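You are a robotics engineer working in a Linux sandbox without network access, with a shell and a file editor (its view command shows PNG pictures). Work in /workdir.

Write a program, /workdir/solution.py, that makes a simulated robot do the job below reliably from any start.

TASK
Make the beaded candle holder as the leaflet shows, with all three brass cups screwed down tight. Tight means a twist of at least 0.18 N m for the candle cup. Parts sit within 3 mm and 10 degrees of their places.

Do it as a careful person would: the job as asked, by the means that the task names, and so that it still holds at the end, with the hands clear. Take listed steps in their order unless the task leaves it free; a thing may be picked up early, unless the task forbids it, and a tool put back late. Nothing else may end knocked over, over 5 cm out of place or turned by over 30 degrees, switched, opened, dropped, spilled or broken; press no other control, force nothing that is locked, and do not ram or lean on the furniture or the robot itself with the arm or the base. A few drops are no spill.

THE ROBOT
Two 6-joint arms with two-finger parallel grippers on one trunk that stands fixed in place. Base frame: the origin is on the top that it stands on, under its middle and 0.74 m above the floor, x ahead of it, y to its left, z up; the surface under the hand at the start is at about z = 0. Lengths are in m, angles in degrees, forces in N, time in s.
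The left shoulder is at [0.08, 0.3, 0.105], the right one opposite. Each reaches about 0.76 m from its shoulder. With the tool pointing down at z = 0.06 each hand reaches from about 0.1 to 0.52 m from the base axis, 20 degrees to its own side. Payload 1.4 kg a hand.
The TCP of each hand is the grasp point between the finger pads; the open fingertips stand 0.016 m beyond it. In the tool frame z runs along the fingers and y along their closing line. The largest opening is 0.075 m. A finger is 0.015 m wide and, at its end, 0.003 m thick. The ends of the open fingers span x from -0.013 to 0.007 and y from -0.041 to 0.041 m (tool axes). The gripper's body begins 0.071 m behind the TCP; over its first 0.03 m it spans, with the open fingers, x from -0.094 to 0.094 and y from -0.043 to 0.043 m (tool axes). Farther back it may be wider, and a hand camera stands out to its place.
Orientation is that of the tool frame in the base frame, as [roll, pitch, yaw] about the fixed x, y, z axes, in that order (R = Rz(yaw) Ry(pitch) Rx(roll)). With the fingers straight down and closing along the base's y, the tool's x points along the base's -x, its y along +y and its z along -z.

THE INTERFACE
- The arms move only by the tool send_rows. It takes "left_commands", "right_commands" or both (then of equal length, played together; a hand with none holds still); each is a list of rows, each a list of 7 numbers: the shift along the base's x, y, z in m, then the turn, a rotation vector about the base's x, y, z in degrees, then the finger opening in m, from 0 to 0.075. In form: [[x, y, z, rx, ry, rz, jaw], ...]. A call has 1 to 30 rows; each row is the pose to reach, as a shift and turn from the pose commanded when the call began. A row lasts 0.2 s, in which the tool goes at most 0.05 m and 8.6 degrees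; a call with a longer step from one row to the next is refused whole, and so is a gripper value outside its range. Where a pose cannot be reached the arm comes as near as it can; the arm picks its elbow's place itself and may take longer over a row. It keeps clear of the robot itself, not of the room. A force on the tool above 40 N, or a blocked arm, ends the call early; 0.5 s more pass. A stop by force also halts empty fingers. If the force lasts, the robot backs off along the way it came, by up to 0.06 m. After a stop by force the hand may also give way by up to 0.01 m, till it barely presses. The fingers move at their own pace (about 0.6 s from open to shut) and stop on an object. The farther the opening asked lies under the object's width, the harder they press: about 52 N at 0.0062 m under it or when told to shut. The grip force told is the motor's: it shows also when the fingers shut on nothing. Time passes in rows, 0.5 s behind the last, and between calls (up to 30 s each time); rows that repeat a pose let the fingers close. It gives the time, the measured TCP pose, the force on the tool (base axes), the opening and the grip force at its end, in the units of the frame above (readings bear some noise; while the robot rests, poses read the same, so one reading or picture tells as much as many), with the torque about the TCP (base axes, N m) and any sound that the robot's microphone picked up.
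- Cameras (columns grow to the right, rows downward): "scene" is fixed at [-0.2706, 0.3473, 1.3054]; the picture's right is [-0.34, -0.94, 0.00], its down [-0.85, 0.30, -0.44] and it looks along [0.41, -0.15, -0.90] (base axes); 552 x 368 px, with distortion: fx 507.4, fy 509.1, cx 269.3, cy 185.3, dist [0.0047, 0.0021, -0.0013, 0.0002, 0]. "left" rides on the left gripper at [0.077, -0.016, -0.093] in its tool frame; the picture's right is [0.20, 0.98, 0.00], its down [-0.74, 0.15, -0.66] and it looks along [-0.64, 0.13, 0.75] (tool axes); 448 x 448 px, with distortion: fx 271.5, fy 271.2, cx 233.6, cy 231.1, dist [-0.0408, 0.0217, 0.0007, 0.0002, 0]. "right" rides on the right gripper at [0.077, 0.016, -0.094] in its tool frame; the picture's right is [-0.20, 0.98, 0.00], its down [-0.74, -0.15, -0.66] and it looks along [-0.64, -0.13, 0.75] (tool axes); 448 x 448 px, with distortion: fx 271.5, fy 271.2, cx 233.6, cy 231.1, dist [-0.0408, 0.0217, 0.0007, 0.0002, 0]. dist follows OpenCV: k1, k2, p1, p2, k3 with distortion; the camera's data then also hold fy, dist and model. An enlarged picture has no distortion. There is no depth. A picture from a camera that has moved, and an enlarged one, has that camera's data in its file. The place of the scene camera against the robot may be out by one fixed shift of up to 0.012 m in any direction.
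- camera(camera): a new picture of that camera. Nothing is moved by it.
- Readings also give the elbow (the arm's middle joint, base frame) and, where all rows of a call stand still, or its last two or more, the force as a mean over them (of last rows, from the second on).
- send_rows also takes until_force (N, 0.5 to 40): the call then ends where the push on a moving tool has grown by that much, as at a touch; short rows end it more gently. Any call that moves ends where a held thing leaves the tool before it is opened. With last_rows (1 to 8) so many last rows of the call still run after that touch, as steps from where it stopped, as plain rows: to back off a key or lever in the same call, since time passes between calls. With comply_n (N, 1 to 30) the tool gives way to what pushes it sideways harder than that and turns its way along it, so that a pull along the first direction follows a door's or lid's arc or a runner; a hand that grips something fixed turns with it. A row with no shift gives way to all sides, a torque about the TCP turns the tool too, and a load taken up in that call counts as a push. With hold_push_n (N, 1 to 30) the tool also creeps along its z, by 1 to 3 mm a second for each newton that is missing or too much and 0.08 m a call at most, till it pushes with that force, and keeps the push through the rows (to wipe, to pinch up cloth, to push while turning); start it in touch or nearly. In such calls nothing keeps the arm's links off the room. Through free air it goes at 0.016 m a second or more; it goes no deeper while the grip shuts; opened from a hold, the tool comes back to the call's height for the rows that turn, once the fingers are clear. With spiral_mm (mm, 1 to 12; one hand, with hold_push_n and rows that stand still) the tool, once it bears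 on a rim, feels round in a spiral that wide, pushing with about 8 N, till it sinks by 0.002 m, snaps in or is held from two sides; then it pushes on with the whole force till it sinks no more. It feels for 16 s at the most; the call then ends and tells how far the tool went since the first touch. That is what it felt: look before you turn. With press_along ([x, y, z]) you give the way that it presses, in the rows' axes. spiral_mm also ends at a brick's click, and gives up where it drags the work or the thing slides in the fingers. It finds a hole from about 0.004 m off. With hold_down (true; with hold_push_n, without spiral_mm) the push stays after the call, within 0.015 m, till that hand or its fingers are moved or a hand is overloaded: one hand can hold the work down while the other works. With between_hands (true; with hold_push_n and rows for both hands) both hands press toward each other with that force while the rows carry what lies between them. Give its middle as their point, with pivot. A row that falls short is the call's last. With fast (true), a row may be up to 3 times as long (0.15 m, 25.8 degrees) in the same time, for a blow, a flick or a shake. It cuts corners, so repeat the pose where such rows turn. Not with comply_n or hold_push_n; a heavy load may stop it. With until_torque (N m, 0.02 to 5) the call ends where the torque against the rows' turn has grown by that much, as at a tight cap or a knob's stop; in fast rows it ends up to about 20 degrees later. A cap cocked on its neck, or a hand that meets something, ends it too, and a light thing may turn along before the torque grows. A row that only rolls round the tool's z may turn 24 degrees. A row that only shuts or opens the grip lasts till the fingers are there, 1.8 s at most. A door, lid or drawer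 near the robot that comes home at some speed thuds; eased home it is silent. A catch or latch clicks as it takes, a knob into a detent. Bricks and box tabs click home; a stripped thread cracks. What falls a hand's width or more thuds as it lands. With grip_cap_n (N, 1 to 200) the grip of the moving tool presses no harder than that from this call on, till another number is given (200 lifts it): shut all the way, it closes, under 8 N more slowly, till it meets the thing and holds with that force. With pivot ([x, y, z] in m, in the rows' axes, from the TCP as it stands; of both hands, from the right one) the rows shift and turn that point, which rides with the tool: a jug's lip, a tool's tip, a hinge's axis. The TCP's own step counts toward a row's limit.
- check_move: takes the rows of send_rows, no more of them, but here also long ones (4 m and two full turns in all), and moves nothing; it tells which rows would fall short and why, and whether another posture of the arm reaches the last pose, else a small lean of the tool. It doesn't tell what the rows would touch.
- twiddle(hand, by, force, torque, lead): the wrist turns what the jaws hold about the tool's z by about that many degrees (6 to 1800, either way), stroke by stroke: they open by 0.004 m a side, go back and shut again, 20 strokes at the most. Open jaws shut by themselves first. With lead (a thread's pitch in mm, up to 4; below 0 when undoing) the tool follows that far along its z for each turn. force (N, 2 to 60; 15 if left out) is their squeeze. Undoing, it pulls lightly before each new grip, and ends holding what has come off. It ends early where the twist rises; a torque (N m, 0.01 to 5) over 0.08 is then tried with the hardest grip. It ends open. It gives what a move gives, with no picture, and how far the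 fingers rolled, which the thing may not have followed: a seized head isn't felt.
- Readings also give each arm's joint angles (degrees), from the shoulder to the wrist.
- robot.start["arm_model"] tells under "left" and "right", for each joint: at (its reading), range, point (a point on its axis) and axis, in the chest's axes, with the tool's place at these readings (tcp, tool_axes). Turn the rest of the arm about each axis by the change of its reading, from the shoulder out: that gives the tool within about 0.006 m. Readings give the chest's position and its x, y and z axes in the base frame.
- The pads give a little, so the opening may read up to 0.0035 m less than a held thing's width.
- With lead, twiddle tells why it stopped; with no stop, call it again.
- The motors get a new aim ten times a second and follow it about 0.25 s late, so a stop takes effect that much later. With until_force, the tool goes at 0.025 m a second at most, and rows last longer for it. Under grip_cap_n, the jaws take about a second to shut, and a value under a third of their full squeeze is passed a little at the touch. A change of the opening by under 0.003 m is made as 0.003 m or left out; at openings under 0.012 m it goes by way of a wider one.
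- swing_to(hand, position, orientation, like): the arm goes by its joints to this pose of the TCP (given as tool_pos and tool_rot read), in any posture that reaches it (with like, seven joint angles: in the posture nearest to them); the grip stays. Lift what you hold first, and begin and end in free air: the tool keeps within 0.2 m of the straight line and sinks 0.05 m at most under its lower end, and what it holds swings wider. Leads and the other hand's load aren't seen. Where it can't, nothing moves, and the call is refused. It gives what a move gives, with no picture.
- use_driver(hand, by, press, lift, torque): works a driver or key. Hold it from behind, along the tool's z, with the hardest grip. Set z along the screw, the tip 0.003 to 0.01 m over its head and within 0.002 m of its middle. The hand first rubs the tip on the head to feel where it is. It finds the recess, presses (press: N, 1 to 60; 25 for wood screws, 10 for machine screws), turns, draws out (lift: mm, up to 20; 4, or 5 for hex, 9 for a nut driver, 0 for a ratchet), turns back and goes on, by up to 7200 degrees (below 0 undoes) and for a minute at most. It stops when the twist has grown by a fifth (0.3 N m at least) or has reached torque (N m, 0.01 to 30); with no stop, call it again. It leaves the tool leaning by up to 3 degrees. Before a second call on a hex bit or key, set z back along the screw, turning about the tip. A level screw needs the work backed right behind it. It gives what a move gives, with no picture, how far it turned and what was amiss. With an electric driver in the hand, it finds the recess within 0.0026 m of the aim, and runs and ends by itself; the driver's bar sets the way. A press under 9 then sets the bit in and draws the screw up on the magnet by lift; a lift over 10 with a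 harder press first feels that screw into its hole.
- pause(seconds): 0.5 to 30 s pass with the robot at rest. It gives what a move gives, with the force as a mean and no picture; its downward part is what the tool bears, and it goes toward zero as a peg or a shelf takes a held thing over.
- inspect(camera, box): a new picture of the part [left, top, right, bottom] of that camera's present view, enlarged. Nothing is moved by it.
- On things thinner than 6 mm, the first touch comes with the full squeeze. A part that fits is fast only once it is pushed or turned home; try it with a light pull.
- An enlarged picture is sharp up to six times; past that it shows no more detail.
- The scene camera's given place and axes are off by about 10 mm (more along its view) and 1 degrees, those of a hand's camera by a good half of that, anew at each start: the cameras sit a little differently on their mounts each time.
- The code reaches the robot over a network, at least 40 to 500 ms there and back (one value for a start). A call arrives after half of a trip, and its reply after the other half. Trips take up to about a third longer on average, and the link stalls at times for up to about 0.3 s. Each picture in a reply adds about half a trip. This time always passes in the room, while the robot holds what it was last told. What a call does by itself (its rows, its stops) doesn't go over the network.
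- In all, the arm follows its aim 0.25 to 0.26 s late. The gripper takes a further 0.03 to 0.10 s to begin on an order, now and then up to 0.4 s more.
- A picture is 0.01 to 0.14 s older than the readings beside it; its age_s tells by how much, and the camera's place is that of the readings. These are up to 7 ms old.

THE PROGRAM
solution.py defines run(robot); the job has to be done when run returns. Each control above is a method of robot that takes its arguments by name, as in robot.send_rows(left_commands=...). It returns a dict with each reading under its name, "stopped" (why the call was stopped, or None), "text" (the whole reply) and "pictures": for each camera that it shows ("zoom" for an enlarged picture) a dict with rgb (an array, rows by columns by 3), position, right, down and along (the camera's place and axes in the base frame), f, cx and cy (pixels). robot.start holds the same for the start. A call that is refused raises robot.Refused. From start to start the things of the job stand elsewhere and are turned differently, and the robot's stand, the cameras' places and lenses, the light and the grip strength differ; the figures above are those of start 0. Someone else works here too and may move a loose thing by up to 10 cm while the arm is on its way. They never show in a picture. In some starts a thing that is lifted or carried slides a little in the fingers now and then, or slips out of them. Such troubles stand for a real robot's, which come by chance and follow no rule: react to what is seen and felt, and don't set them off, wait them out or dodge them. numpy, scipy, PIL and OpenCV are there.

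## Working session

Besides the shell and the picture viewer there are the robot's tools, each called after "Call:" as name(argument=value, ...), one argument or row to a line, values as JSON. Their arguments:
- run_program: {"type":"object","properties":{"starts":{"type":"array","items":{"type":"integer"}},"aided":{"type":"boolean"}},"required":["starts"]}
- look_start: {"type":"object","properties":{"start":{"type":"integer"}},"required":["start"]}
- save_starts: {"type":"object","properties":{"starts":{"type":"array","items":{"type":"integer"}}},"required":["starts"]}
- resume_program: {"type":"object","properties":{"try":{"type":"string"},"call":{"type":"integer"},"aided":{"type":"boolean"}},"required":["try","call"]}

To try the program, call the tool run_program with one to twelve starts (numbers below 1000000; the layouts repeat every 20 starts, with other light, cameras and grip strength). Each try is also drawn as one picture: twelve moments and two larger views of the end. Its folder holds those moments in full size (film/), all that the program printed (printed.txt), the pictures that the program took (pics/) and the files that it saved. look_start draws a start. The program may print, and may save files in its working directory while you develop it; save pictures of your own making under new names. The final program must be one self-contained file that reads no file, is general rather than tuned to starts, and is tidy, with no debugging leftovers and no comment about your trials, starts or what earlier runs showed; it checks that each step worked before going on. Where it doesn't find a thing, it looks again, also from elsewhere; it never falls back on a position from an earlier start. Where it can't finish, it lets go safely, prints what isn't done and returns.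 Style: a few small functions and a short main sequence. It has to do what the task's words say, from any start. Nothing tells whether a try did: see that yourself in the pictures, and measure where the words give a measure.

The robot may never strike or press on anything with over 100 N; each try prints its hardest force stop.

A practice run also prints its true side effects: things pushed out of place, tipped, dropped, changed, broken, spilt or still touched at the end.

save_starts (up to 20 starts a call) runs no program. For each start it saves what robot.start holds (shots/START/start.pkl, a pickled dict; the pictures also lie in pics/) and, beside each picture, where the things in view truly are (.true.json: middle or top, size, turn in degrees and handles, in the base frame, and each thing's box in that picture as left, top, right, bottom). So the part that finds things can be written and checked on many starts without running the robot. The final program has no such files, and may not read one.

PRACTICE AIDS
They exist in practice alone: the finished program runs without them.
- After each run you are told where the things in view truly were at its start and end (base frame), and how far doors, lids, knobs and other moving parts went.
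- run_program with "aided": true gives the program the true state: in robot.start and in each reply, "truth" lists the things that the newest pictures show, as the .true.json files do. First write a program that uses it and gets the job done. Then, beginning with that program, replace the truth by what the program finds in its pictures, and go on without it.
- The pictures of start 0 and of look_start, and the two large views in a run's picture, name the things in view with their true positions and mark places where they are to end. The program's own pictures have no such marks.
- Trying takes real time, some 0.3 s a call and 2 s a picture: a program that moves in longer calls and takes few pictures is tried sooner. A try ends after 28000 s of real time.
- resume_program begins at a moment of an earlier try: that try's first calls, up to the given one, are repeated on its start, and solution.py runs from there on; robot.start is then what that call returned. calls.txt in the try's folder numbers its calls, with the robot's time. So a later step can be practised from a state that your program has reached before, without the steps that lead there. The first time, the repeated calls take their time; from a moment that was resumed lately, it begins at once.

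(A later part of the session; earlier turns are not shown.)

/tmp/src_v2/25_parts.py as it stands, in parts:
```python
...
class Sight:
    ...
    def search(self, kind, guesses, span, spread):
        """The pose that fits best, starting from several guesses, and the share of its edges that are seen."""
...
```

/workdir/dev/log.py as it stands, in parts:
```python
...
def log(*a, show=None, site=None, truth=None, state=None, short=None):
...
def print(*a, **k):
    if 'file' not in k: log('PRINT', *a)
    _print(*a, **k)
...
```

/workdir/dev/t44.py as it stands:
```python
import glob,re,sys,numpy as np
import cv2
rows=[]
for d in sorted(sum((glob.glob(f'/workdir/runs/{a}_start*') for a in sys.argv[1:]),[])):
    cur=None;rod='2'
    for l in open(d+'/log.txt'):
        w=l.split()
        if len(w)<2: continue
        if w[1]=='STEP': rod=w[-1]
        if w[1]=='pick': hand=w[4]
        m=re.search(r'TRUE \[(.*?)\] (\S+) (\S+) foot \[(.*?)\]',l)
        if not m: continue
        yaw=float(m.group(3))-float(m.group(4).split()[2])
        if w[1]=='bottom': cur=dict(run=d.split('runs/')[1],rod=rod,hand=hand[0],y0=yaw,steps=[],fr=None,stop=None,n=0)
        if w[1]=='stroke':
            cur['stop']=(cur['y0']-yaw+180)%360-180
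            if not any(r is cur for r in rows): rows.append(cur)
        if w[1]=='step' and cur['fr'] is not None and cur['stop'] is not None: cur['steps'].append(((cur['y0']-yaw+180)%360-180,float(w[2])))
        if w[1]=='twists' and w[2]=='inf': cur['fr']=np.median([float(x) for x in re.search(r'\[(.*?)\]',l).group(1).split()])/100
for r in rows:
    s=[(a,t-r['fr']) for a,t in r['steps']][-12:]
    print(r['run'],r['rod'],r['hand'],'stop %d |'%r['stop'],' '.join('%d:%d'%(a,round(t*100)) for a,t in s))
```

Call:
run_program(
  starts=[111,105,101,76,78,69],
  aided=true,
)

```text
start 111: the program ran to its end; ended at 1552 s after 781 calls; force stops 0; side effects: none; picture: runs/038_start111/film.png
truly, at the start (base frame, m): large bead middle [0.543, -0.196, 0.018], turned -32.0 degrees; small bead middle [0.185, 0.344, 0.012], turned -42.0 degrees; large bead middle [0.274, 0.288, 0.029], turned 122.0 degrees; disc bead middle [0.381, -0.196, 0.008], turned 46.0 degrees; round bead middle [0.438, 0.417, 0.025], turned -67.0 degrees; large bead middle [0.399, -0.049, 0.029], turned -89.0 degrees; round bead middle [0.232, 0.004, 0.025], turned 87.0 degrees; disc bead middle [0.457, 0.242, 0.02], turned -45.0 degrees; faceted bead middle [0.183, 0.227, 0.012], turned -17.0 degrees; small bead middle [0.467, -0.031, 0.023], turned 140.0 degrees; candle cup middle [0.335, 0.437, 0.03], turned -5.0 degrees; candle cup middle [0.326, -0.112, 0.03], turned -107.0 degrees; slate foot middle [0.355, 0.135, 0.086], turned -90.0 degrees; candle board middle [0.355, 0.135, 0.006], turned -90.0 degrees; candle holder leaflet middle [0.614, 0.149, 0.133], turned -91.0 degrees; care kit leaflet middle [0.464, -0.565, 0.133], turned -90.0 degrees
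truly, at the end (base frame, m): large bead middle [0.354, 0.043, 0.048], turned -64.0 degrees; small bead middle [0.353, 0.044, 0.141], turned 161.0 degrees; large bead middle [0.354, 0.225, 0.048], turned 91.0 degrees; disc bead middle [0.353, 0.043, 0.099], turned 34.0 degrees; round bead middle [0.354, 0.134, 0.094], turned -115.0 degrees; large bead middle [0.354, 0.134, 0.048], turned -66.0 degrees; round bead middle [0.354, 0.043, 0.078], turned 66.0 degrees; disc bead middle [0.354, 0.134, 0.073], turned -43.0 degrees; faceted bead middle [0.353, 0.044, 0.119], turned -66.0 degrees; small bead middle [0.355, 0.223, 0.075], turned 139.0 degrees; candle cup middle [0.355, 0.224, 0.104], turned -70.0 degrees; candle cup middle [0.354, 0.134, 0.125], turned -101.0 degrees; candle cup middle [0.354, 0.044, 0.17], turned -30.0 degrees; polish bottle middle [0.245, -0.51, 0.041], turned -90.0 degrees; care kit leaflet middle [0.464, -0.565, 0.133], turned -90.0 degrees; slate foot middle [0.354, 0.134, 0.086], turned -90.0 degrees

start 105: the program ran to its end; ended at 1472 s after 796 calls; force stops 0; side effects: none; picture: runs/038_start105/film.png
truly, at the start (base frame, m): large bead middle [0.405, -0.046, 0.029], turned -61.0 degrees; small bead middle [0.254, 0.084, 0.023], turned 144.0 degrees; large bead middle [0.176, 0.317, 0.017], turned 155.0 degrees; disc bead middle [0.375, -0.168, 0.02], turned 120.0 degrees; round bead middle [0.44, 0.493, 0.013], turned -70.0 degrees; large bead middle [0.193, -0.071, 0.017], turned 99.0 degrees; round bead middle [0.457, -0.164, 0.025], turned -79.0 degrees; disc bead middle [0.438, 0.258, 0.02], turned -107.0 degrees; faceted bead middle [0.212, 0.138, 0.015], turned -31.0 degrees; small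 bead middle [0.439, -0.229, 0.011], turned 54.0 degrees; candle cup middle [0.29, 0.323, 0.03], turned 53.0 degrees; candle cup middle [0.182, 0.387, 0.018], turned -115.0 degrees; slate foot middle [0.355, 0.135, 0.086], turned -90.0 degrees; candle board middle [0.355, 0.135, 0.006], turned -90.0 degrees; candle holder leaflet middle [0.615, 0.167, 0.133], turned -90.0 degrees; polish bottle middle [0.245, -0.51, 0.041], turned -90.0 degrees
truly, at the end (base frame, m): large bead middle [0.356, 0.224, 0.048], turned -36.0 degrees; large bead middle [0.354, 0.043, 0.048], turned -136.0 degrees; disc bead middle [0.355, 0.133, 0.073], turned 154.0 degrees; round bead middle [0.354, 0.134, 0.094], turned -129.0 degrees; large bead middle [0.354, 0.134, 0.048], turned 151.0 degrees; round bead middle [0.355, 0.043, 0.078], turned -46.0 degrees; disc bead middle [0.355, 0.044, 0.099], turned -55.0 degrees; faceted bead middle [0.354, 0.045, 0.119], turned -95.0 degrees; small bead middle [0.354, 0.044, 0.141], turned 87.0 degrees; candle cup middle [0.355, 0.224, 0.104], turned 13.0 degrees; candle cup middle [0.354, 0.044, 0.17], turned 113.0 degrees; candle cup middle [0.355, 0.134, 0.125], turned -66.0 degrees; polish bottle middle [0.245, -0.51, 0.041], turned -90.0 degrees; oil vial middle [0.145, -0.545, 0.034], turned -90.0 degrees; care kit leaflet middle [0.464, -0.565, 0.133], turned -90.0 degrees

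start 101: the program ran to its end; ended at 1490 s after 754 calls; force stops 0; side effects: none; picture: runs/038_start101/film.png
truly, at the start (base frame, m): large bead middle [0.464, -0.117, 0.029], turned 96.0 degrees; small bead middle [0.298, 0.412, 0.023], turned -131.0 degrees; large bead middle [0.334, 0.325, 0.029], turned 81.0 degrees; disc bead middle [0.201, -0.06, 0.008], turned -71.0 degrees; round bead middle [0.209, 0.301, 0.013], turned -44.0 degrees; large bead middle [0.525, -0.112, 0.017], turned 2.0 degrees; round bead middle [0.18, -0.17, 0.013], turned 54.0 degrees; disc bead middle [0.434, 0.409, 0.02], turned 71.0 degrees; small bead middle [0.349, -0.162, 0.023], turned -117.0 degrees; candle cup middle [0.462, 0.325, 0.03], turned 100.0 degrees; candle cup middle [0.442, -0.011, 0.03], turned -155.0 degrees; candle cup middle [0.23, 0.052, 0.03], turned -38.0 degrees; slate foot middle [0.355, 0.135, 0.086], turned -90.0 degrees; candle board middle [0.355, 0.135, 0.006], turned -90.0 degrees; candle holder leaflet middle [0.617, 0.144, 0.133], turned -93.0 degrees; polish bottle middle [0.245, -0.51, 0.041], turned -90.0 degrees
truly, at the end (base frame, m): large bead middle [0.355, 0.134, 0.048], turned 127.0 degrees; small bead middle [0.355, 0.225, 0.075], turned -166.0 degrees; large bead middle [0.355, 0.225, 0.048], turned 58.0 degrees; disc bead middle [0.354, 0.044, 0.099], turned -58.0 degrees; round bead middle [0.354, 0.135, 0.094], turned -85.0 degrees; large bead middle [0.354, 0.044, 0.048], turned 14.0 degrees; round bead middle [0.355, 0.044, 0.078], turned 106.0 degrees; disc bead middle [0.354, 0.135, 0.073], turned 29.0 degrees; faceted bead middle [0.354, 0.044, 0.119], turned -128.0 degrees; small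 bead middle [0.354, 0.044, 0.141], turned -96.0 degrees; candle cup middle [0.355, 0.224, 0.104], turned 54.0 degrees; candle cup middle [0.355, 0.044, 0.17], turned -178.0 degrees; candle cup middle [0.355, 0.134, 0.125], turned -95.0 degrees; polish bottle middle [0.245, -0.51, 0.041], turned -90.0 degrees; care kit leaflet middle [0.464, -0.565, 0.133], turned -90.0 degrees; slate foot middle [0.355, 0.134, 0.086], turned -90.0 degrees

start 76: the program ran to its end; ended at 1560 s after 816 calls; force stops 0; side effects: none; picture: runs/038_start76/film.png
truly, at the start (base frame, m): large bead middle [0.407, -0.055, 0.029], turned 158.0 degrees; small bead middle [0.399, 0.383, 0.023], turned -117.0 degrees; large bead middle [0.193, 0.556, 0.017], turned -180.0 degrees; disc bead middle [0.223, 0.055, 0.02], turned 8.0 degrees; round bead middle [0.213, 0.134, 0.025], turned 179.0 degrees; large bead middle [0.146, -0.005, 0.017], turned 66.0 degrees; round bead middle [0.334, -0.15, 0.013], turned -175.0 degrees; disc bead middle [0.151, 0.413, 0.008], turned 175.0 degrees; faceted bead middle [0.16, 0.363, 0.014], turned -19.0 degrees; small bead middle [0.254, 0.006, 0.023], turned 58.0 degrees; candle cup middle [0.413, 0.284, 0.03], turned 114.0 degrees; candle cup middle [0.213, 0.185, 0.03], turned 90.0 degrees; candle cup middle [0.391, 0.041, 0.03], turned -22.0 degrees; slate foot middle [0.305, 0.185, 0.086], turned -90.0 degrees; candle board middle [0.305, 0.185, 0.006], turned -90.0 degrees; candle holder leaflet middle [0.577, 0.212, 0.133], turned -90.0 degrees
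truly, at the end (base frame, m): large bead middle [0.307, 0.185, 0.048], turned -172.0 degrees; large bead middle [0.31, 0.274, 0.048], turned 113.0 degrees; disc bead middle [0.307, 0.185, 0.073], turned 27.0 degrees; round bead middle [0.307, 0.185, 0.094], turned -126.0 degrees; large bead middle [0.307, 0.094, 0.048], turned 68.0 degrees; round bead middle [0.306, 0.094, 0.078], turned -158.0 degrees; disc bead middle [0.306, 0.095, 0.099], turned 173.0 degrees; faceted bead middle [0.306, 0.094, 0.119], turned 23.0 degrees; small bead middle [0.306, 0.094, 0.141], turned 58.0 degrees; candle cup middle [0.309, 0.274, 0.104], turned 122.0 degrees; candle cup middle [0.307, 0.184, 0.125], turned 50.0 degrees; candle cup middle [0.306, 0.094, 0.17], turned 41.0 degrees; polish bottle middle [0.195, -0.46, 0.041], turned -90.0 degrees; care kit leaflet middle [0.414, -0.515, 0.133], turned -90.0 degrees; oil vial middle [0.095, -0.495, 0.034], turned -90.0 degrees; slate foot middle [0.307, 0.184, 0.086], turned -91.0 degrees
Trouble: the candle cup does not go onto the rod

start 78: the program ran to its end; ended at 1642 s after 836 calls; force stops 0; side effects: none; picture: runs/038_start78/film.png
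truly, at the start (base frame, m): large bead middle [0.415, -0.067, 0.029], turned 97.0 degrees; small bead middle [0.209, 0.34, 0.011], turned 66.0 degrees; large bead middle [0.449, 0.373, 0.029], turned 69.0 degrees; disc bead middle [0.217, -0.203, 0.008], turned 115.0 degrees; round bead middle [0.43, 0.287, 0.025], turned 17.0 degrees; large bead middle [0.381, -0.154, 0.029], turned 148.0 degrees; round bead middle [0.295, -0.2, 0.013], turned -113.0 degrees; disc bead middle [0.381, 0.431, 0.02], turned 77.0 degrees; faceted bead middle [0.465, 0.43, 0.024], turned -99.0 degrees; small bead middle [0.456, -0.221, 0.011], turned 71.0 degrees; candle cup middle [0.203, 0.228, 0.018], turned -83.0 degrees; candle cup middle [0.198, -0.01, 0.018], turned -87.0 degrees; candle cup middle [0.248, 0.157, 0.03], turned 133.0 degrees; slate foot middle [0.355, 0.135, 0.086], turned -90.0 degrees; candle board middle [0.355, 0.135, 0.006], turned -90.0 degrees; candle holder leaflet middle [0.614, 0.112, 0.133], turned -93.0 degrees
truly, at the end (base frame, m): large bead middle [0.355, 0.134, 0.048], turned 116.0 degrees; large bead middle [0.355, 0.225, 0.048], turned 20.0 degrees; disc bead middle [0.355, 0.045, 0.099], turned 156.0 degrees; round bead middle [0.354, 0.134, 0.094], turned -5.0 degrees; large bead middle [0.355, 0.044, 0.048], turned 169.0 degrees; round bead middle [0.355, 0.045, 0.078], turned -111.0 degrees; disc bead middle [0.354, 0.135, 0.073], turned 20.0 degrees; faceted bead middle [0.355, 0.045, 0.119], turned -152.0 degrees; small bead middle [0.355, 0.045, 0.141], turned 109.0 degrees; candle cup middle [0.354, 0.045, 0.17], turned -162.0 degrees; candle cup middle [0.355, 0.135, 0.125], turned -87.0 degrees; candle cup middle [0.355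, 0.225, 0.104], turned 132.0 degrees; polish bottle middle [0.245, -0.51, 0.041], turned -90.0 degrees; care kit leaflet middle [0.464, -0.565, 0.133], turned -90.0 degrees; slate foot middle [0.355, 0.135, 0.086], turned -90.0 degrees; candle board middle [0.355, 0.135, 0.006], turned -90.0 degrees
Trouble: the disc bead is not where it was

start 69: the program ran to its end; ended at 1773 s after 825 calls; force stops 0; side effects: none; picture: runs/038_start69/film.png
truly, at the start (base frame, m): large bead middle [0.309, -0.176, 0.029], turned 0.0 degrees; small bead middle [0.45, 0.283, 0.023], turned 44.0 degrees; large bead middle [0.359, 0.469, 0.017], turned 12.0 degrees; disc bead middle [0.263, 0.117, 0.02], turned 64.0 degrees; round bead middle [0.197, 0.262, 0.013], turned 83.0 degrees; large bead middle [0.507, -0.288, 0.017], turned -76.0 degrees; round bead middle [0.277, -0.033, 0.025], turned -106.0 degrees; disc bead middle [0.403, 0.353, 0.015], turned 27.0 degrees; faceted bead middle [0.255, 0.332, 0.024], turned -17.0 degrees; small bead middle [0.166, -0.104, 0.011], turned -105.0 degrees; candle cup middle [0.27, 0.392, 0.018], turned 10.0 degrees; candle cup middle [0.177, -0.215, 0.018], turned 55.0 degrees; candle cup middle [0.377, -0.139, 0.03], turned -146.0 degrees; slate foot middle [0.355, 0.035, 0.086], turned -90.0 degrees; candle board middle [0.355, 0.035, 0.006], turned -90.0 degrees; candle holder leaflet middle [0.615, 0.02, 0.133], turned -89.0 degrees
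truly, at the end (base frame, m): large bead middle [0.355, 0.035, 0.048], turned 19.0 degrees; small bead middle [0.355, 0.125, 0.075], turned 16.0 degrees; large bead middle [0.354, 0.124, 0.048], turned -45.0 degrees; disc bead middle [0.355, 0.036, 0.073], turned 48.0 degrees; round bead middle [0.355, 0.035, 0.094], turned 6.0 degrees; large bead middle [0.356, -0.055, 0.048], turned -33.0 degrees; round bead middle [0.356, -0.055, 0.078], turned -122.0 degrees; disc bead middle [0.355, -0.055, 0.099], turned -105.0 degrees; faceted bead middle [0.355, -0.055, 0.119], turned -123.0 degrees; small bead middle [0.355, -0.055, 0.141], turned -83.0 degrees; candle cup middle [0.355, 0.125, 0.104], turned -59.0 degrees; candle cup middle [0.355, -0.055, 0.17], turned 72.0 degrees; candle cup middle [0.355, 0.035, 0.125], turned 144.0 degrees; polish bottle middle [0.245, -0.61, 0.041], turned -90.0 degrees; slate foot middle [0.355, 0.035, 0.086], turned -90.0 degrees; oil vial middle [0.145, -0.645, 0.034], turned -90.0 degrees
Trouble: the candle cup is not where it was
```

```bash
cd /workdir; python dev/sum.py 038 | cut -c1-420; cd dev; python t44.py 038; python t43.py 038 | sort -k11 | head -20
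```

```text
038_start69 cal 25 6 3888 0.25 
  68 lar0: L25 a0,1/0 h-0.1 | lar1: R24 a-1,0/0 h0.2 | lar2: R25 a0,-0/0 h-0.4 | sma0: L24 a-3,0/0 h0.7 | dis1: L25 a0,1/0 h-0.6 | rou2: L30 a1,-1/1 h1.9 | rou1: L20 a0,0/0 h0.2 | dis2: L21 a-1,-0/0 h2.3 | fac2: L25 a-1,-1/1 h-0.2 | sma2: L25 a-1,1/0 h-0.1 
  378 cup0: <<381 the candle cup is not where it was>> L25 a-2,1/2 f0±2 stop@1447 t[18 19 27 28 36 37] h-0.9 
  550 cup1: R30 a-1,0/1 f2±3 stop@1465 t[11 28 23 26 34 42] h-0.5 
  688 cup2: R29 a0,-0/1 f3±3 stop@1454 t[16 14 36 28 35 42] h0.5 
  END 825 calls 1773.00 s
038_start76 cal 25 6 3645 0.28 
  68 lar0: L25 a0,0/180 h0.8 | lar1: L25 a0,0/0 h-0.5 | lar2: R25 a-1,0/1 h-1.1 | sma0: L25 a0,0/0 h0.1 | dis1: L35 a-1,1/1 h-0.7 | rou2: R25 a0,0/1 h0.1 | rou1: L25 a0,1/0 h0.2 | dis2: L30 a-2,1/1 h-1.6 | fac2: L10 stand L24 a-2,1/1 h-2.0 | sma2: R25 a-2,0/1 h0.2 
  390 cup0: L25 a-1,0/2 f4±2 stop@1441 t[17 20 25 30 38 44] h-0.4 
  503 cup1: L25 a-1,2/2 f5±2 stop@1448 t[16 34 22 22 36 35 40 42] h0.3 
  610 cup2: R40 <<623 the candle cup does not go onto the rod>> stand L31 a-0,1/2 f4±2 stop@1442 t[10 14 19 13 4 24 26 28 27 32 38 48] h-0.0 
  END 816 calls 1560.10 s
038_start78 cal 25 6 3534 0.29 
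  68 lar0: L25 a0,-1/0 h0.6 | lar1: R30 a0,-1/0 h-0.0 | lar2: R25 a1,-2/1 h-0.2 | sma0: L20 stand L25 a-2,1/0 h-0.4 | dis1: <<216 the disc bead is not where it was>> L25 a-2,0/0 h-1.8 | rou2: R24 a-1,-1/1 h-0.5 | rou1: L20 a0,0/0 h-0.3 | dis2: R24 a1,1/1 h-1.2 | fac2: L24 a1,-0/1 h-0.6 | sma2: R24 a0,-1/0 h-0.3 
  468 cup0: L25 a-2,0/2 f4±2 stop@1452 t[13 22 19 33 35 34 40] h-0.8 
  586 cup1: L25 a-2,2/1 f4±4 stop@1474 t[21 18 36 26 30 31 24 19 18 12 30 33 40 52] h-0.1 
  704 cup2: L30 a1,2/2 f4±6 stop@1447 t[12 15 17 20 29 28 34 40 64] h1.2 
  END 836 calls 1642.20 s
038_start101 cal 25 6 3321 0.27 
  68 lar0: L25 a0,-1/0 h0.7 | lar1: R29 a1,0/0 h0.4 | lar2: R30 a-1,-1/0 h-0.3 | sma0: L25 a-1,1/0 h-0.3 | dis1: L25 a-1,0/0 h-1.7 | rou2: L30 a0,1/180 h1.5 | rou1: L11 stand L25 a-1,0/0 h-0.8 | dis2: R25 a-1,-2/1 h-0.2 | fac2: L24 a-1,-0/1 h-1.7 | sma2: R24 a-2,-2/1 h-0.1 
  395 cup0: L25 a-2,0/2 f6±2 stop@1460 t[5 13 14 20 25 34 34 38 44] h-0.7 
  505 cup1: L25 a-4,1/2 f3±4 stop@1524 t[17 10 23 20 30 40 43] h-1.2 
  623 cup2: R38 a-1,-1/1 f2±2 stop@1443 t[11 16 13 22 19 45 30 32] h0.4 
  END 754 calls 1490.40 s
038_start105 cal 25 6 3530 0.32 
  68 lar0: L25 a1,0/1 h0.4 | lar1: L25 a0,0/0 h-0.2 | lar2: L21 stand L25 a-1,-0/0 h0.1 | sma0: L24 a-1,-1/0 h0.0 | dis1: R30 a1,-1/0 h-0.5 | rou2: R25 a-1,-0/0 h0.2 | rou1: L25 a0,0/180 h0.3 | dis2: L40 a0,-1/1 h0.5 | fac2: L23 stand R24 a1,-1/1 h-1.5 | sma2: R24 a-2,-0/1 h-0.5 
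  409 cup0: L25 a-2,-1/2 f3±3 stop@1447 t[8 19 14 4 18 17 32 38 35 45] h-1.1 
  529 cup1: L26 a-2,0/2 a0,-1/2 f3±4 stop@1456 t[10 12 19 27 29 23 39 43] h0.1 
  662 cup2: L35 a-2,1/1 f3±2 stop@1444 t[6 10 13 15 16 18 26 26 19 41 35 38] h0.5 
  END 796 calls 1472.20 s
038_start111 cal 25 6 3454 0.27 
  68 lar0: L25 a0,0/0 h0.8 | lar1: L25 a-1,0/0 h-0.8 | lar2: R44 stand R25 a1,-1/180 h-0.6 | sma0: L25 a-1,1/0 h-0.2 | dis1: L25 a-1,1/0 h-1.4 | rou2: R25 a0,-1/1 h0.1 | rou1: L25 a-1,0/0 h-0.7 | dis2: R25 a-3,-0/1 h-0.9 | fac2: L19 a-3,1/1 h-1.5 | sma2: L34 a-3,1/2 h-0.8 
  402 cup0: L20 a-2,0/2 f3±1 stop@1479 t[19 24 31 35 58] h-0.5 
  512 cup1: L25 a-2,1/2 f4±4 stop@1451 t[20 17 21 17 16 41 47 49] h-1.2 
  627 cup2: L39 a-2,2/2 f2±4 stop@1476 t[9 17 17 17 21 21 26 17 17 15 18 32 35 45] h0.3 
  END 781 calls 1552.30 s
038_start101 0 l stop 11 | 11:-1 12:7 15:8 18:14 21:19 23:28 26:28 28:32 31:38
038_start101 1 l stop 59 | 62:14 65:7 69:20 72:17 75:27 78:37 82:40
038_start101 2 r stop -1 | 1:9 4:14 7:11 9:20 12:17 15:43 18:28 21:30
038_start105 0 l stop -3 | 0:5 2:16 3:11 3:1 3:15 5:14 8:29 11:35 13:32 16:42
038_start105 1 l stop 3 | 4:7 7:9 10:16 13:24 16:26 19:20 21:36 24:40
038_start105 2 l stop -1 | 0:3 4:7 7:10 8:12 8:13 8:15 11:23 14:23 16:16 19:38 22:32 25:35
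038_start111 0 l stop 4 | 6:16 9:21 12:28 16:32 19:55
038_start111 1 l stop 1 | 3:16 7:13 11:17 14:13 17:12 20:37 23:43 26:45
038_start111 2 l stop 0 | 8:15 12:15 15:19 18:19 19:24 19:15 19:15 19:13 19:16 20:30 23:33 26:43
038_start69 0 l stop 2 | 4:18 8:19 11:27 14:28 17:36 20:37
038_start69 1 r stop -3 | -1:9 2:26 5:21 8:24 11:32 15:40
038_start69 2 r stop 7 | 9:13 12:11 15:33 17:25 20:32 23:39
038_start76 0 l stop 0 | 2:13 6:16 9:21 12:26 15:34 17:40
038_start76 1 l stop 1 | 2:11 6:29 10:17 13:17 16:31 20:30 23:35 25:37
038_start76 2 l stop 0 | 1:6 5:10 8:15 10:9 10:0 12:20 15:22 19:24 22:23 25:28 27:34 29:44
038_start78 0 l stop 2 | 4:9 7:18 10:15 13:29 16:31 18:30 21:36
038_start78 1 l stop 17 | 25:32 28:22 30:26 32:27 32:20 32:15 32:14 32:8 33:26 35:29 37:36 39:48
038_start78 2 l stop -1 | 1:8 5:11 8:13 11:16 14:25 17:24 21:30 24:36 28:60
038_start111 536 lean 30 dh 0.8 tip 0.5 turned 1451 n 13 Fz max 0.1 mean -1.1 Fxy 3.2 open 26.3 dz -0.2 M 30 4 [41. 47. 49.]
038_start78 494 lean 29 dh 0.2 tip -0.1 turned 1452 n 13 Fz max 0.4 mean -0.6 Fxy 3.0 open 26.4 dz 0.1 M 18 4 [35. 34. 40.]
038_start101 419 lean 27 dh 0.2 tip 0.1 turned 1460 n 13 Fz max 0.5 mean -0.9 Fxy 5.3 open 26.6 dz 0.1 M 25 6 [34. 38. 44.]
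038_start111 655 lean 42 dh -1.0 tip -1.8 turned 1476 n 13 Fz max 0.6 mean -2.2 Fxy 6.1 open 26.3 dz -0.3 M 31 2 [32. 35. 45.]
038_start76 525 lean 29 dh -0.4 tip -0.7 turned 1448 n 13 Fz max 0.8 mean -0.3 Fxy 4.3 open 26.2 dz -0.0 M 27 5 [35. 40. 42.]
038_start111 425 lean 21 dh -2.3 tip -2.0 turned 1479 n 13 Fz max 0.9 mean 0.2 Fxy 3.3 open 26.3 dz -0.2 M 31 3 [31. 35. 58.]
038_start78 609 lean 27 dh 1.1 tip 1.0 turned 1474 n 13 Fz max 1.1 mean -0.4 Fxy 6.3 open 26.2 dz -0.1 M 26 4 [33. 40. 52.]
038_start105 571 lean 30 dh 1.8 tip 1.6 turned 1456 n 13 Fz max 1.3 mean -0.0 Fxy 6.3 open 26.1 dz -0.0 M 29 3 [23. 39. 43.]
038_start105 433 lean 30 dh -0.9 tip -1.2 turned 1447 n 13 Fz max 1.4 mean -0.0 Fxy 5.3 open 26.4 dz -0.1 M 27 3 [38. 35. 45.]
038_start69 464 lean 29 dh -0.7 tip -1.0 turned 1447 n 13 Fz max 1.8 mean 0.0 Fxy 2.5 open 26.6 dz 0.1 M 26 0 [28. 36. 37.]
038_start76 412 lean 29 dh -0.5 tip -0.7 turned 1441 n 13 Fz max 2.1 mean -0.3 Fxy 6.0 open 26.2 dz 0.1 M 46 4 [30. 38. 44.]
038_start101 531 lean 26 dh 2.0 tip 2.0 turned 1524 n 14 Fz max 3.7 mean -0.5 Fxy 7.3 open 26.6 dz 0.1 M 32 3 [30. 40. 43.]
038_start76 712 lean 34 dh 1.2 tip 0.7 turned 1442 n 15 Fz max 1.5 mean -0.4 Fxy 4.8 open 26.2 dz 0.2 M 33 4 [32. 38. 48.]
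038_start105 686 lean 39 dh -0.8 tip -1.5 turned 1444 n 15 Fz max 2.0 mean -0.1 Fxy 6.3 open 26.4 dz 0.0 M 28 3 [41. 35. 38.]
038_start101 646 lean 40 dh 1.6 tip 1.0 turned 1443 n 15 Fz max 2.9 mean -1.4 Fxy 10.0 open 26.2 dz 0.1 M 34 2 [45. 30. 32.]
038_start78 726 lean 35 dh -0.7 tip -1.2 turned 1447 n 15 Fz max 4.5 mean 0.2 Fxy 4.8 open 26.2 dz -0.2 M 29 4 [34. 40. 64.]
038_start69 717 lean 33 dh 0.7 tip 0.2 turned 1454 n 16 Fz max 2.7 mean -0.9 Fxy 5.9 open 26.2 dz 0.1 M 26 3 [28. 35. 42.]
038_start69 574 lean 33 dh -2.8 tip -3.2 turned 1465 n 19 Fz max 2.2 mean -1.2 Fxy 7.6 open 26.4 dz 0.1 M 25 2 [26. 34. 42.]
```

```bash
cd /workdir; grep -o -E "^[0-9]+ +[a-z]+|foot \[[^]]*\]$" runs/038_start76/log.txt | paste -sd' ' | sed 's/\] /]\n/g' | awk '{k=$(NF-2)" "$(NF-1)" "$NF; if (k!=p) print $(NF-5), $(NF-4), k; p=k}' | head -30; awk '$1>=608 && $1<=660' runs/038_start76/log.txt | cut -c1-200
```

```text
85 est [305.0 185.0 -90.0]
433 stroke [306.0 185.0 -90.0]
444 stroke [305.0 185.0 -90.0]
454 stroke [306.0 185.0 -90.0]
604 step [307.0 185.0 -91.0]
770 stroke [307.0 184.0 -91.0]
609   site [3.7 -0.6 1.2] [-0.3 -0.4 -1.3] 707 523 0.42
610   find candle cup [-0.3 -0.4 0.3] 0.0950 0.88
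610 SEEN candle cup 1 [-0.3 -0.4 0.3]
610 STEP candle cup 2
614   find candle cup [3.2 1.4 1.2] 0.21 0.89
614 pick candle cup right [391.2 41.4 30.0] 41.60 1.16 40.11 0.66
617   lower [0.1 0.3 0.4] [-0.6 0.1 1.1] 
620   load [5.9 0.7 15.2] [0.2 0.7 -1.0] 2.25 0.88 0.0258
623   load [3.5 -0.7 20.1] [-2.4 -1.4 4.9] 7.38 0.82 0.0258
623 PRINT Trouble: the candle cup does not go onto the rod
629   lower [-0.0 0.3 1.3] [-0.4 -0.2 0.2] 
629 stand [140.0 -99.6 22.1] 11.54awk: cmd. line:1: (FILENAME=- FNR=147) fatal: attempt to access field -1
```

View /workdir/runs/038_start76/film.png

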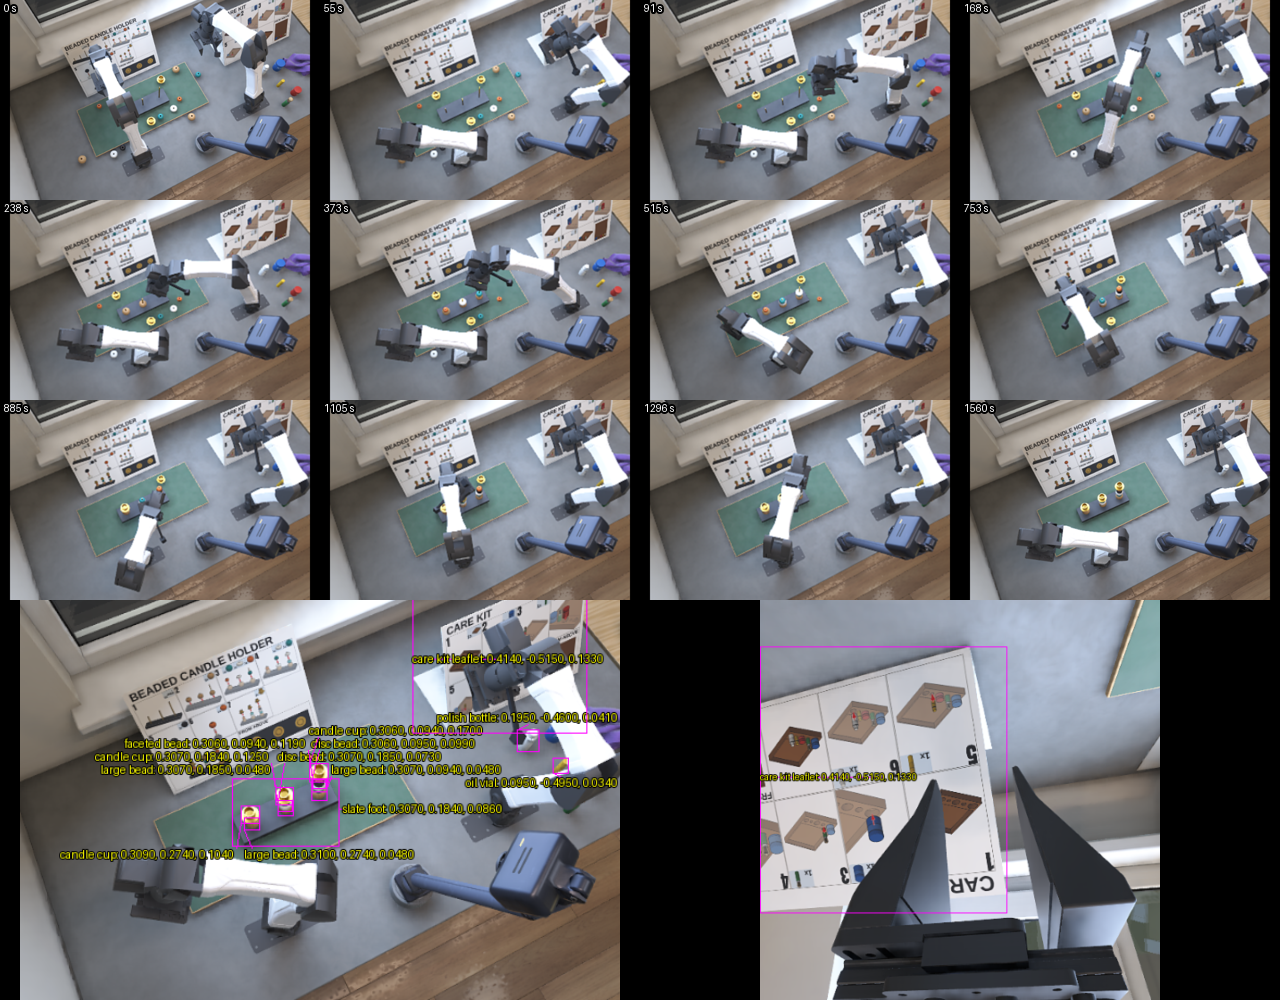

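```bash
cd /workdir; awk '$1>=585 && $1<=608' runs/038_start76/log.txt | cut -c1-170; echo; for d in runs/037_* runs/038_*; do python - $d <<'E'
import sys,re
p=None;o=[]
for l in open(sys.argv[1]+'/log.txt'):
    w=l.split()
    if w[1:2]==['STEP']: st=w[-2][:3]+w[-1]
    m=re.search(r'foot \[([^\]]*)\]\s*$',l)
    if m and 'TRUE' in l:
        if p and m[1]!=p: o.append(f"{w[0]}:{st}:{w[1]}[{m[1].replace('.0','')}]")
        p=m[1]
print(sys.argv[1][5:],*o)
E
done
```

```text
588   stroke 1379.66 [-1.0 -9.0 8.0] [-2.8 -0.6 -0.3] 0.0262 [-0.7 -0.7 0.4]  TRUE [0.0 0.0 -9.0] 0 142.00 foot [306.0 185.0 -90.0]
592   stroke 1447.67 [9.0 -12.0 -6.0] [0.1 -0.4 0.4] 0.0254 [0.0 -1.5 -0.1] stopped in row 13 (left hand): the torque grew by  TRUE [0.0 0.0 -9.0] 0 74.00 foot [306.0 185
597    step 0.16 32.37 [-0.3 -1.3 0.7] 0.0253 TRUE [0.0 0.0 -9.0] 0 73.00 foot [306.0 185.0 -90.0]
598    step 0.34 28.82 [2.9 -3.5 2.8] 0.0253 TRUE [0.0 0.0 -9.0] 0 69.00 foot [306.0 185.0 -90.0]
599    step 0.22 25.34 [0.4 -0.8 1.9] 0.0253 TRUE [0.0 0.0 -9.0] 0 65.00 foot [306.0 185.0 -90.0]
600    step 0.22 22.25 [-1.0 -0.6 0.8] 0.0253 TRUE [0.0 0.0 -9.0] 0 62.00 foot [306.0 185.0 -90.0]
601    step 0.36 19.16 [-1.3 -1.2 0.0] 0.0253 TRUE [0.0 0.0 -9.0] 0 59.00 foot [306.0 185.0 -90.0]
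602    step 0.35 15.33 [-0.7 -0.9 0.1] 0.0253 TRUE [0.0 0.0 -9.0] 0 55.00 foot [306.0 185.0 -90.0]
603    step 0.40 12.24 [-0.1 -1.6 0.0] 0.0253 TRUE [0.0 0.0 -9.0] 0 52.00 foot [306.0 185.0 -90.0]
604    step 0.42 9.20 [1.1 -2.1 0.5] 0.0253 TRUE [0.0 0.0 -9.0] 0 49.00 foot [307.0 185.0 -91.0]
604   twists 0.0500 [16.0 34.0 22.0 22.0 36.0 35.0 40.0 42.0] TRUE [0.0 0.0 -9.0] 0 49.00 foot [307.0 185.0 -91.0]

037_start60 827:cup2:push[305 184 -90]
037_start61 498:cup0:stroke[356 135 -90] 504:cup0:stroke[355 135 -90] 686:cup2:stroke[356 135 -90] 690:cup2:step[355 135 -90] 716:cup2:stroke[356 135 -90] 739:cup2:stroke[356 134 -90]
037_start62 648:cup1:stroke[356 135 -90] 659:cup1:stroke[355 135 -90] 665:cup1:stroke[356 135 -90] 670:cup1:stroke[355 135 -90] 688:cup1:stroke[356 135 -90] 693:cup1:stroke[355 135 -90] 717:cup1:step[356 135 -90] 786:cup2:push[355 135 -90] 789:cup2:stroke[356 135 -90] 795:cup2:step[355 135 -90] 807:cup2:stroke[356 135 -90] 822:cup2:stroke[355 135 -90] 829:cup2:stroke[356 135 -90] 843:cup2:stroke[355 135 -90] 850:cup2:stroke[356 135 -90] 863:cup2:stroke[355 135 -90] 871:cup2:stroke[356 135 -90] 878:cup2:stroke[355 134 -90]
037_start65 527:cup0:stroke[356 135 -90] 532:cup0:stroke[355 135 -90] 585:cup0:step[356 135 -90] 586:cup0:step[355 135 -90] 587:cup0:step[356 135 -90] 588:cup0:step[355 135 -90] 593:cup0:step[356 135 -90] 594:cup0:step[355 135 -90] 808:cup2:push[355 134 -91]
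037_start66
037_start70 529:cup0:stroke[356 135 -90] 535:cup0:stroke[355 135 -90] 552:cup0:stroke[356 135 -90] 570:cup0:stroke[355 135 -90] 581:cup0:stroke[356 135 -90] 586:cup0:stroke[355 135 -90] 592:cup0:step[356 135 -90] 598:cup0:step[357 135 -91] 630:cup1:push[356 135 -91] 647:cup1:stroke[357 135 -91] 652:cup1:stroke[356 135 -91] 657:cup1:stroke[357 135 -91] 668:cup1:stroke[356 135 -91] 684:cup1:stroke[357 135 -91] 690:cup1:stroke[356 135 -91] 696:cup1:stroke[357 135 -91] 702:cup1:stroke[356 135 -91] 717:cup1:step[357 135 -91] 719:cup1:step[356 135 -91] 790:cup2:stroke[357 135 -91] 796:cup2:stroke[356 135 -91]
037_start71 780:cup0:stroke[356 135 -90] 791:cup0:stroke[355 135 -90] 806:cup0:stroke[356 135 -90] 826:cup0:stroke[355 135 -90] 837:cup0:step[356 135 -90] 839:cup0:step[355 135 -90] 887:cup1:stroke[356 135 -90] 892:cup1:stroke[355 135 -90] 917:cup1:stroke[356 135 -90] 952:cup1:step[356 134 -90] 1058:cup2:push[356 135 -90] 1092:cup2:push[355 134 -90] 1126:cup2:stroke[356 134 -90]
037_start72 544:cup0:step[306 84 -90] 584:cup1:step[306 85 -90] 595:cup1:stroke[306 84 -90] 707:cup2:push[305 84 -90] 727:cup2:stroke[306 84 -90] 747:cup2:stroke[305 84 -90] 766:cup2:stroke[305 83 -90] 792:cup2:stroke[306 83 -90] 798:cup2:stroke[305 83 -90]
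038_start101 645:cup2:push[355 134 -90]
038_start105 598:cup1:stroke[356 135 -90] 603:cup1:stroke[355 135 -90] 619:cup1:stroke[356 135 -90] 628:cup1:stroke[356 134 -90] 685:cup2:push[355 134 -90]
038_start111 504:cup0:step[356 135 -90] 505:cup0:step[355 135 -90] 608:cup1:stroke[355 134 -90] 620:cup1:step[356 134 -90] 647:cup2:est[355 134 -90] 702:cup2:stroke[354 134 -90] 709:cup2:stroke[355 134 -90] 717:cup2:stroke[354 134 -90] 731:cup2:stroke[355 134 -90] 752:cup2:stroke[354 134 -90]
038_start69
038_start76 433:cup0:stroke[306 185 -90] 444:cup0:stroke[305 185 -90] 454:cup0:stroke[306 185 -90] 604:cup1:step[307 185 -91] 770:cup2:stroke[307 184 -91]
038_start78
```

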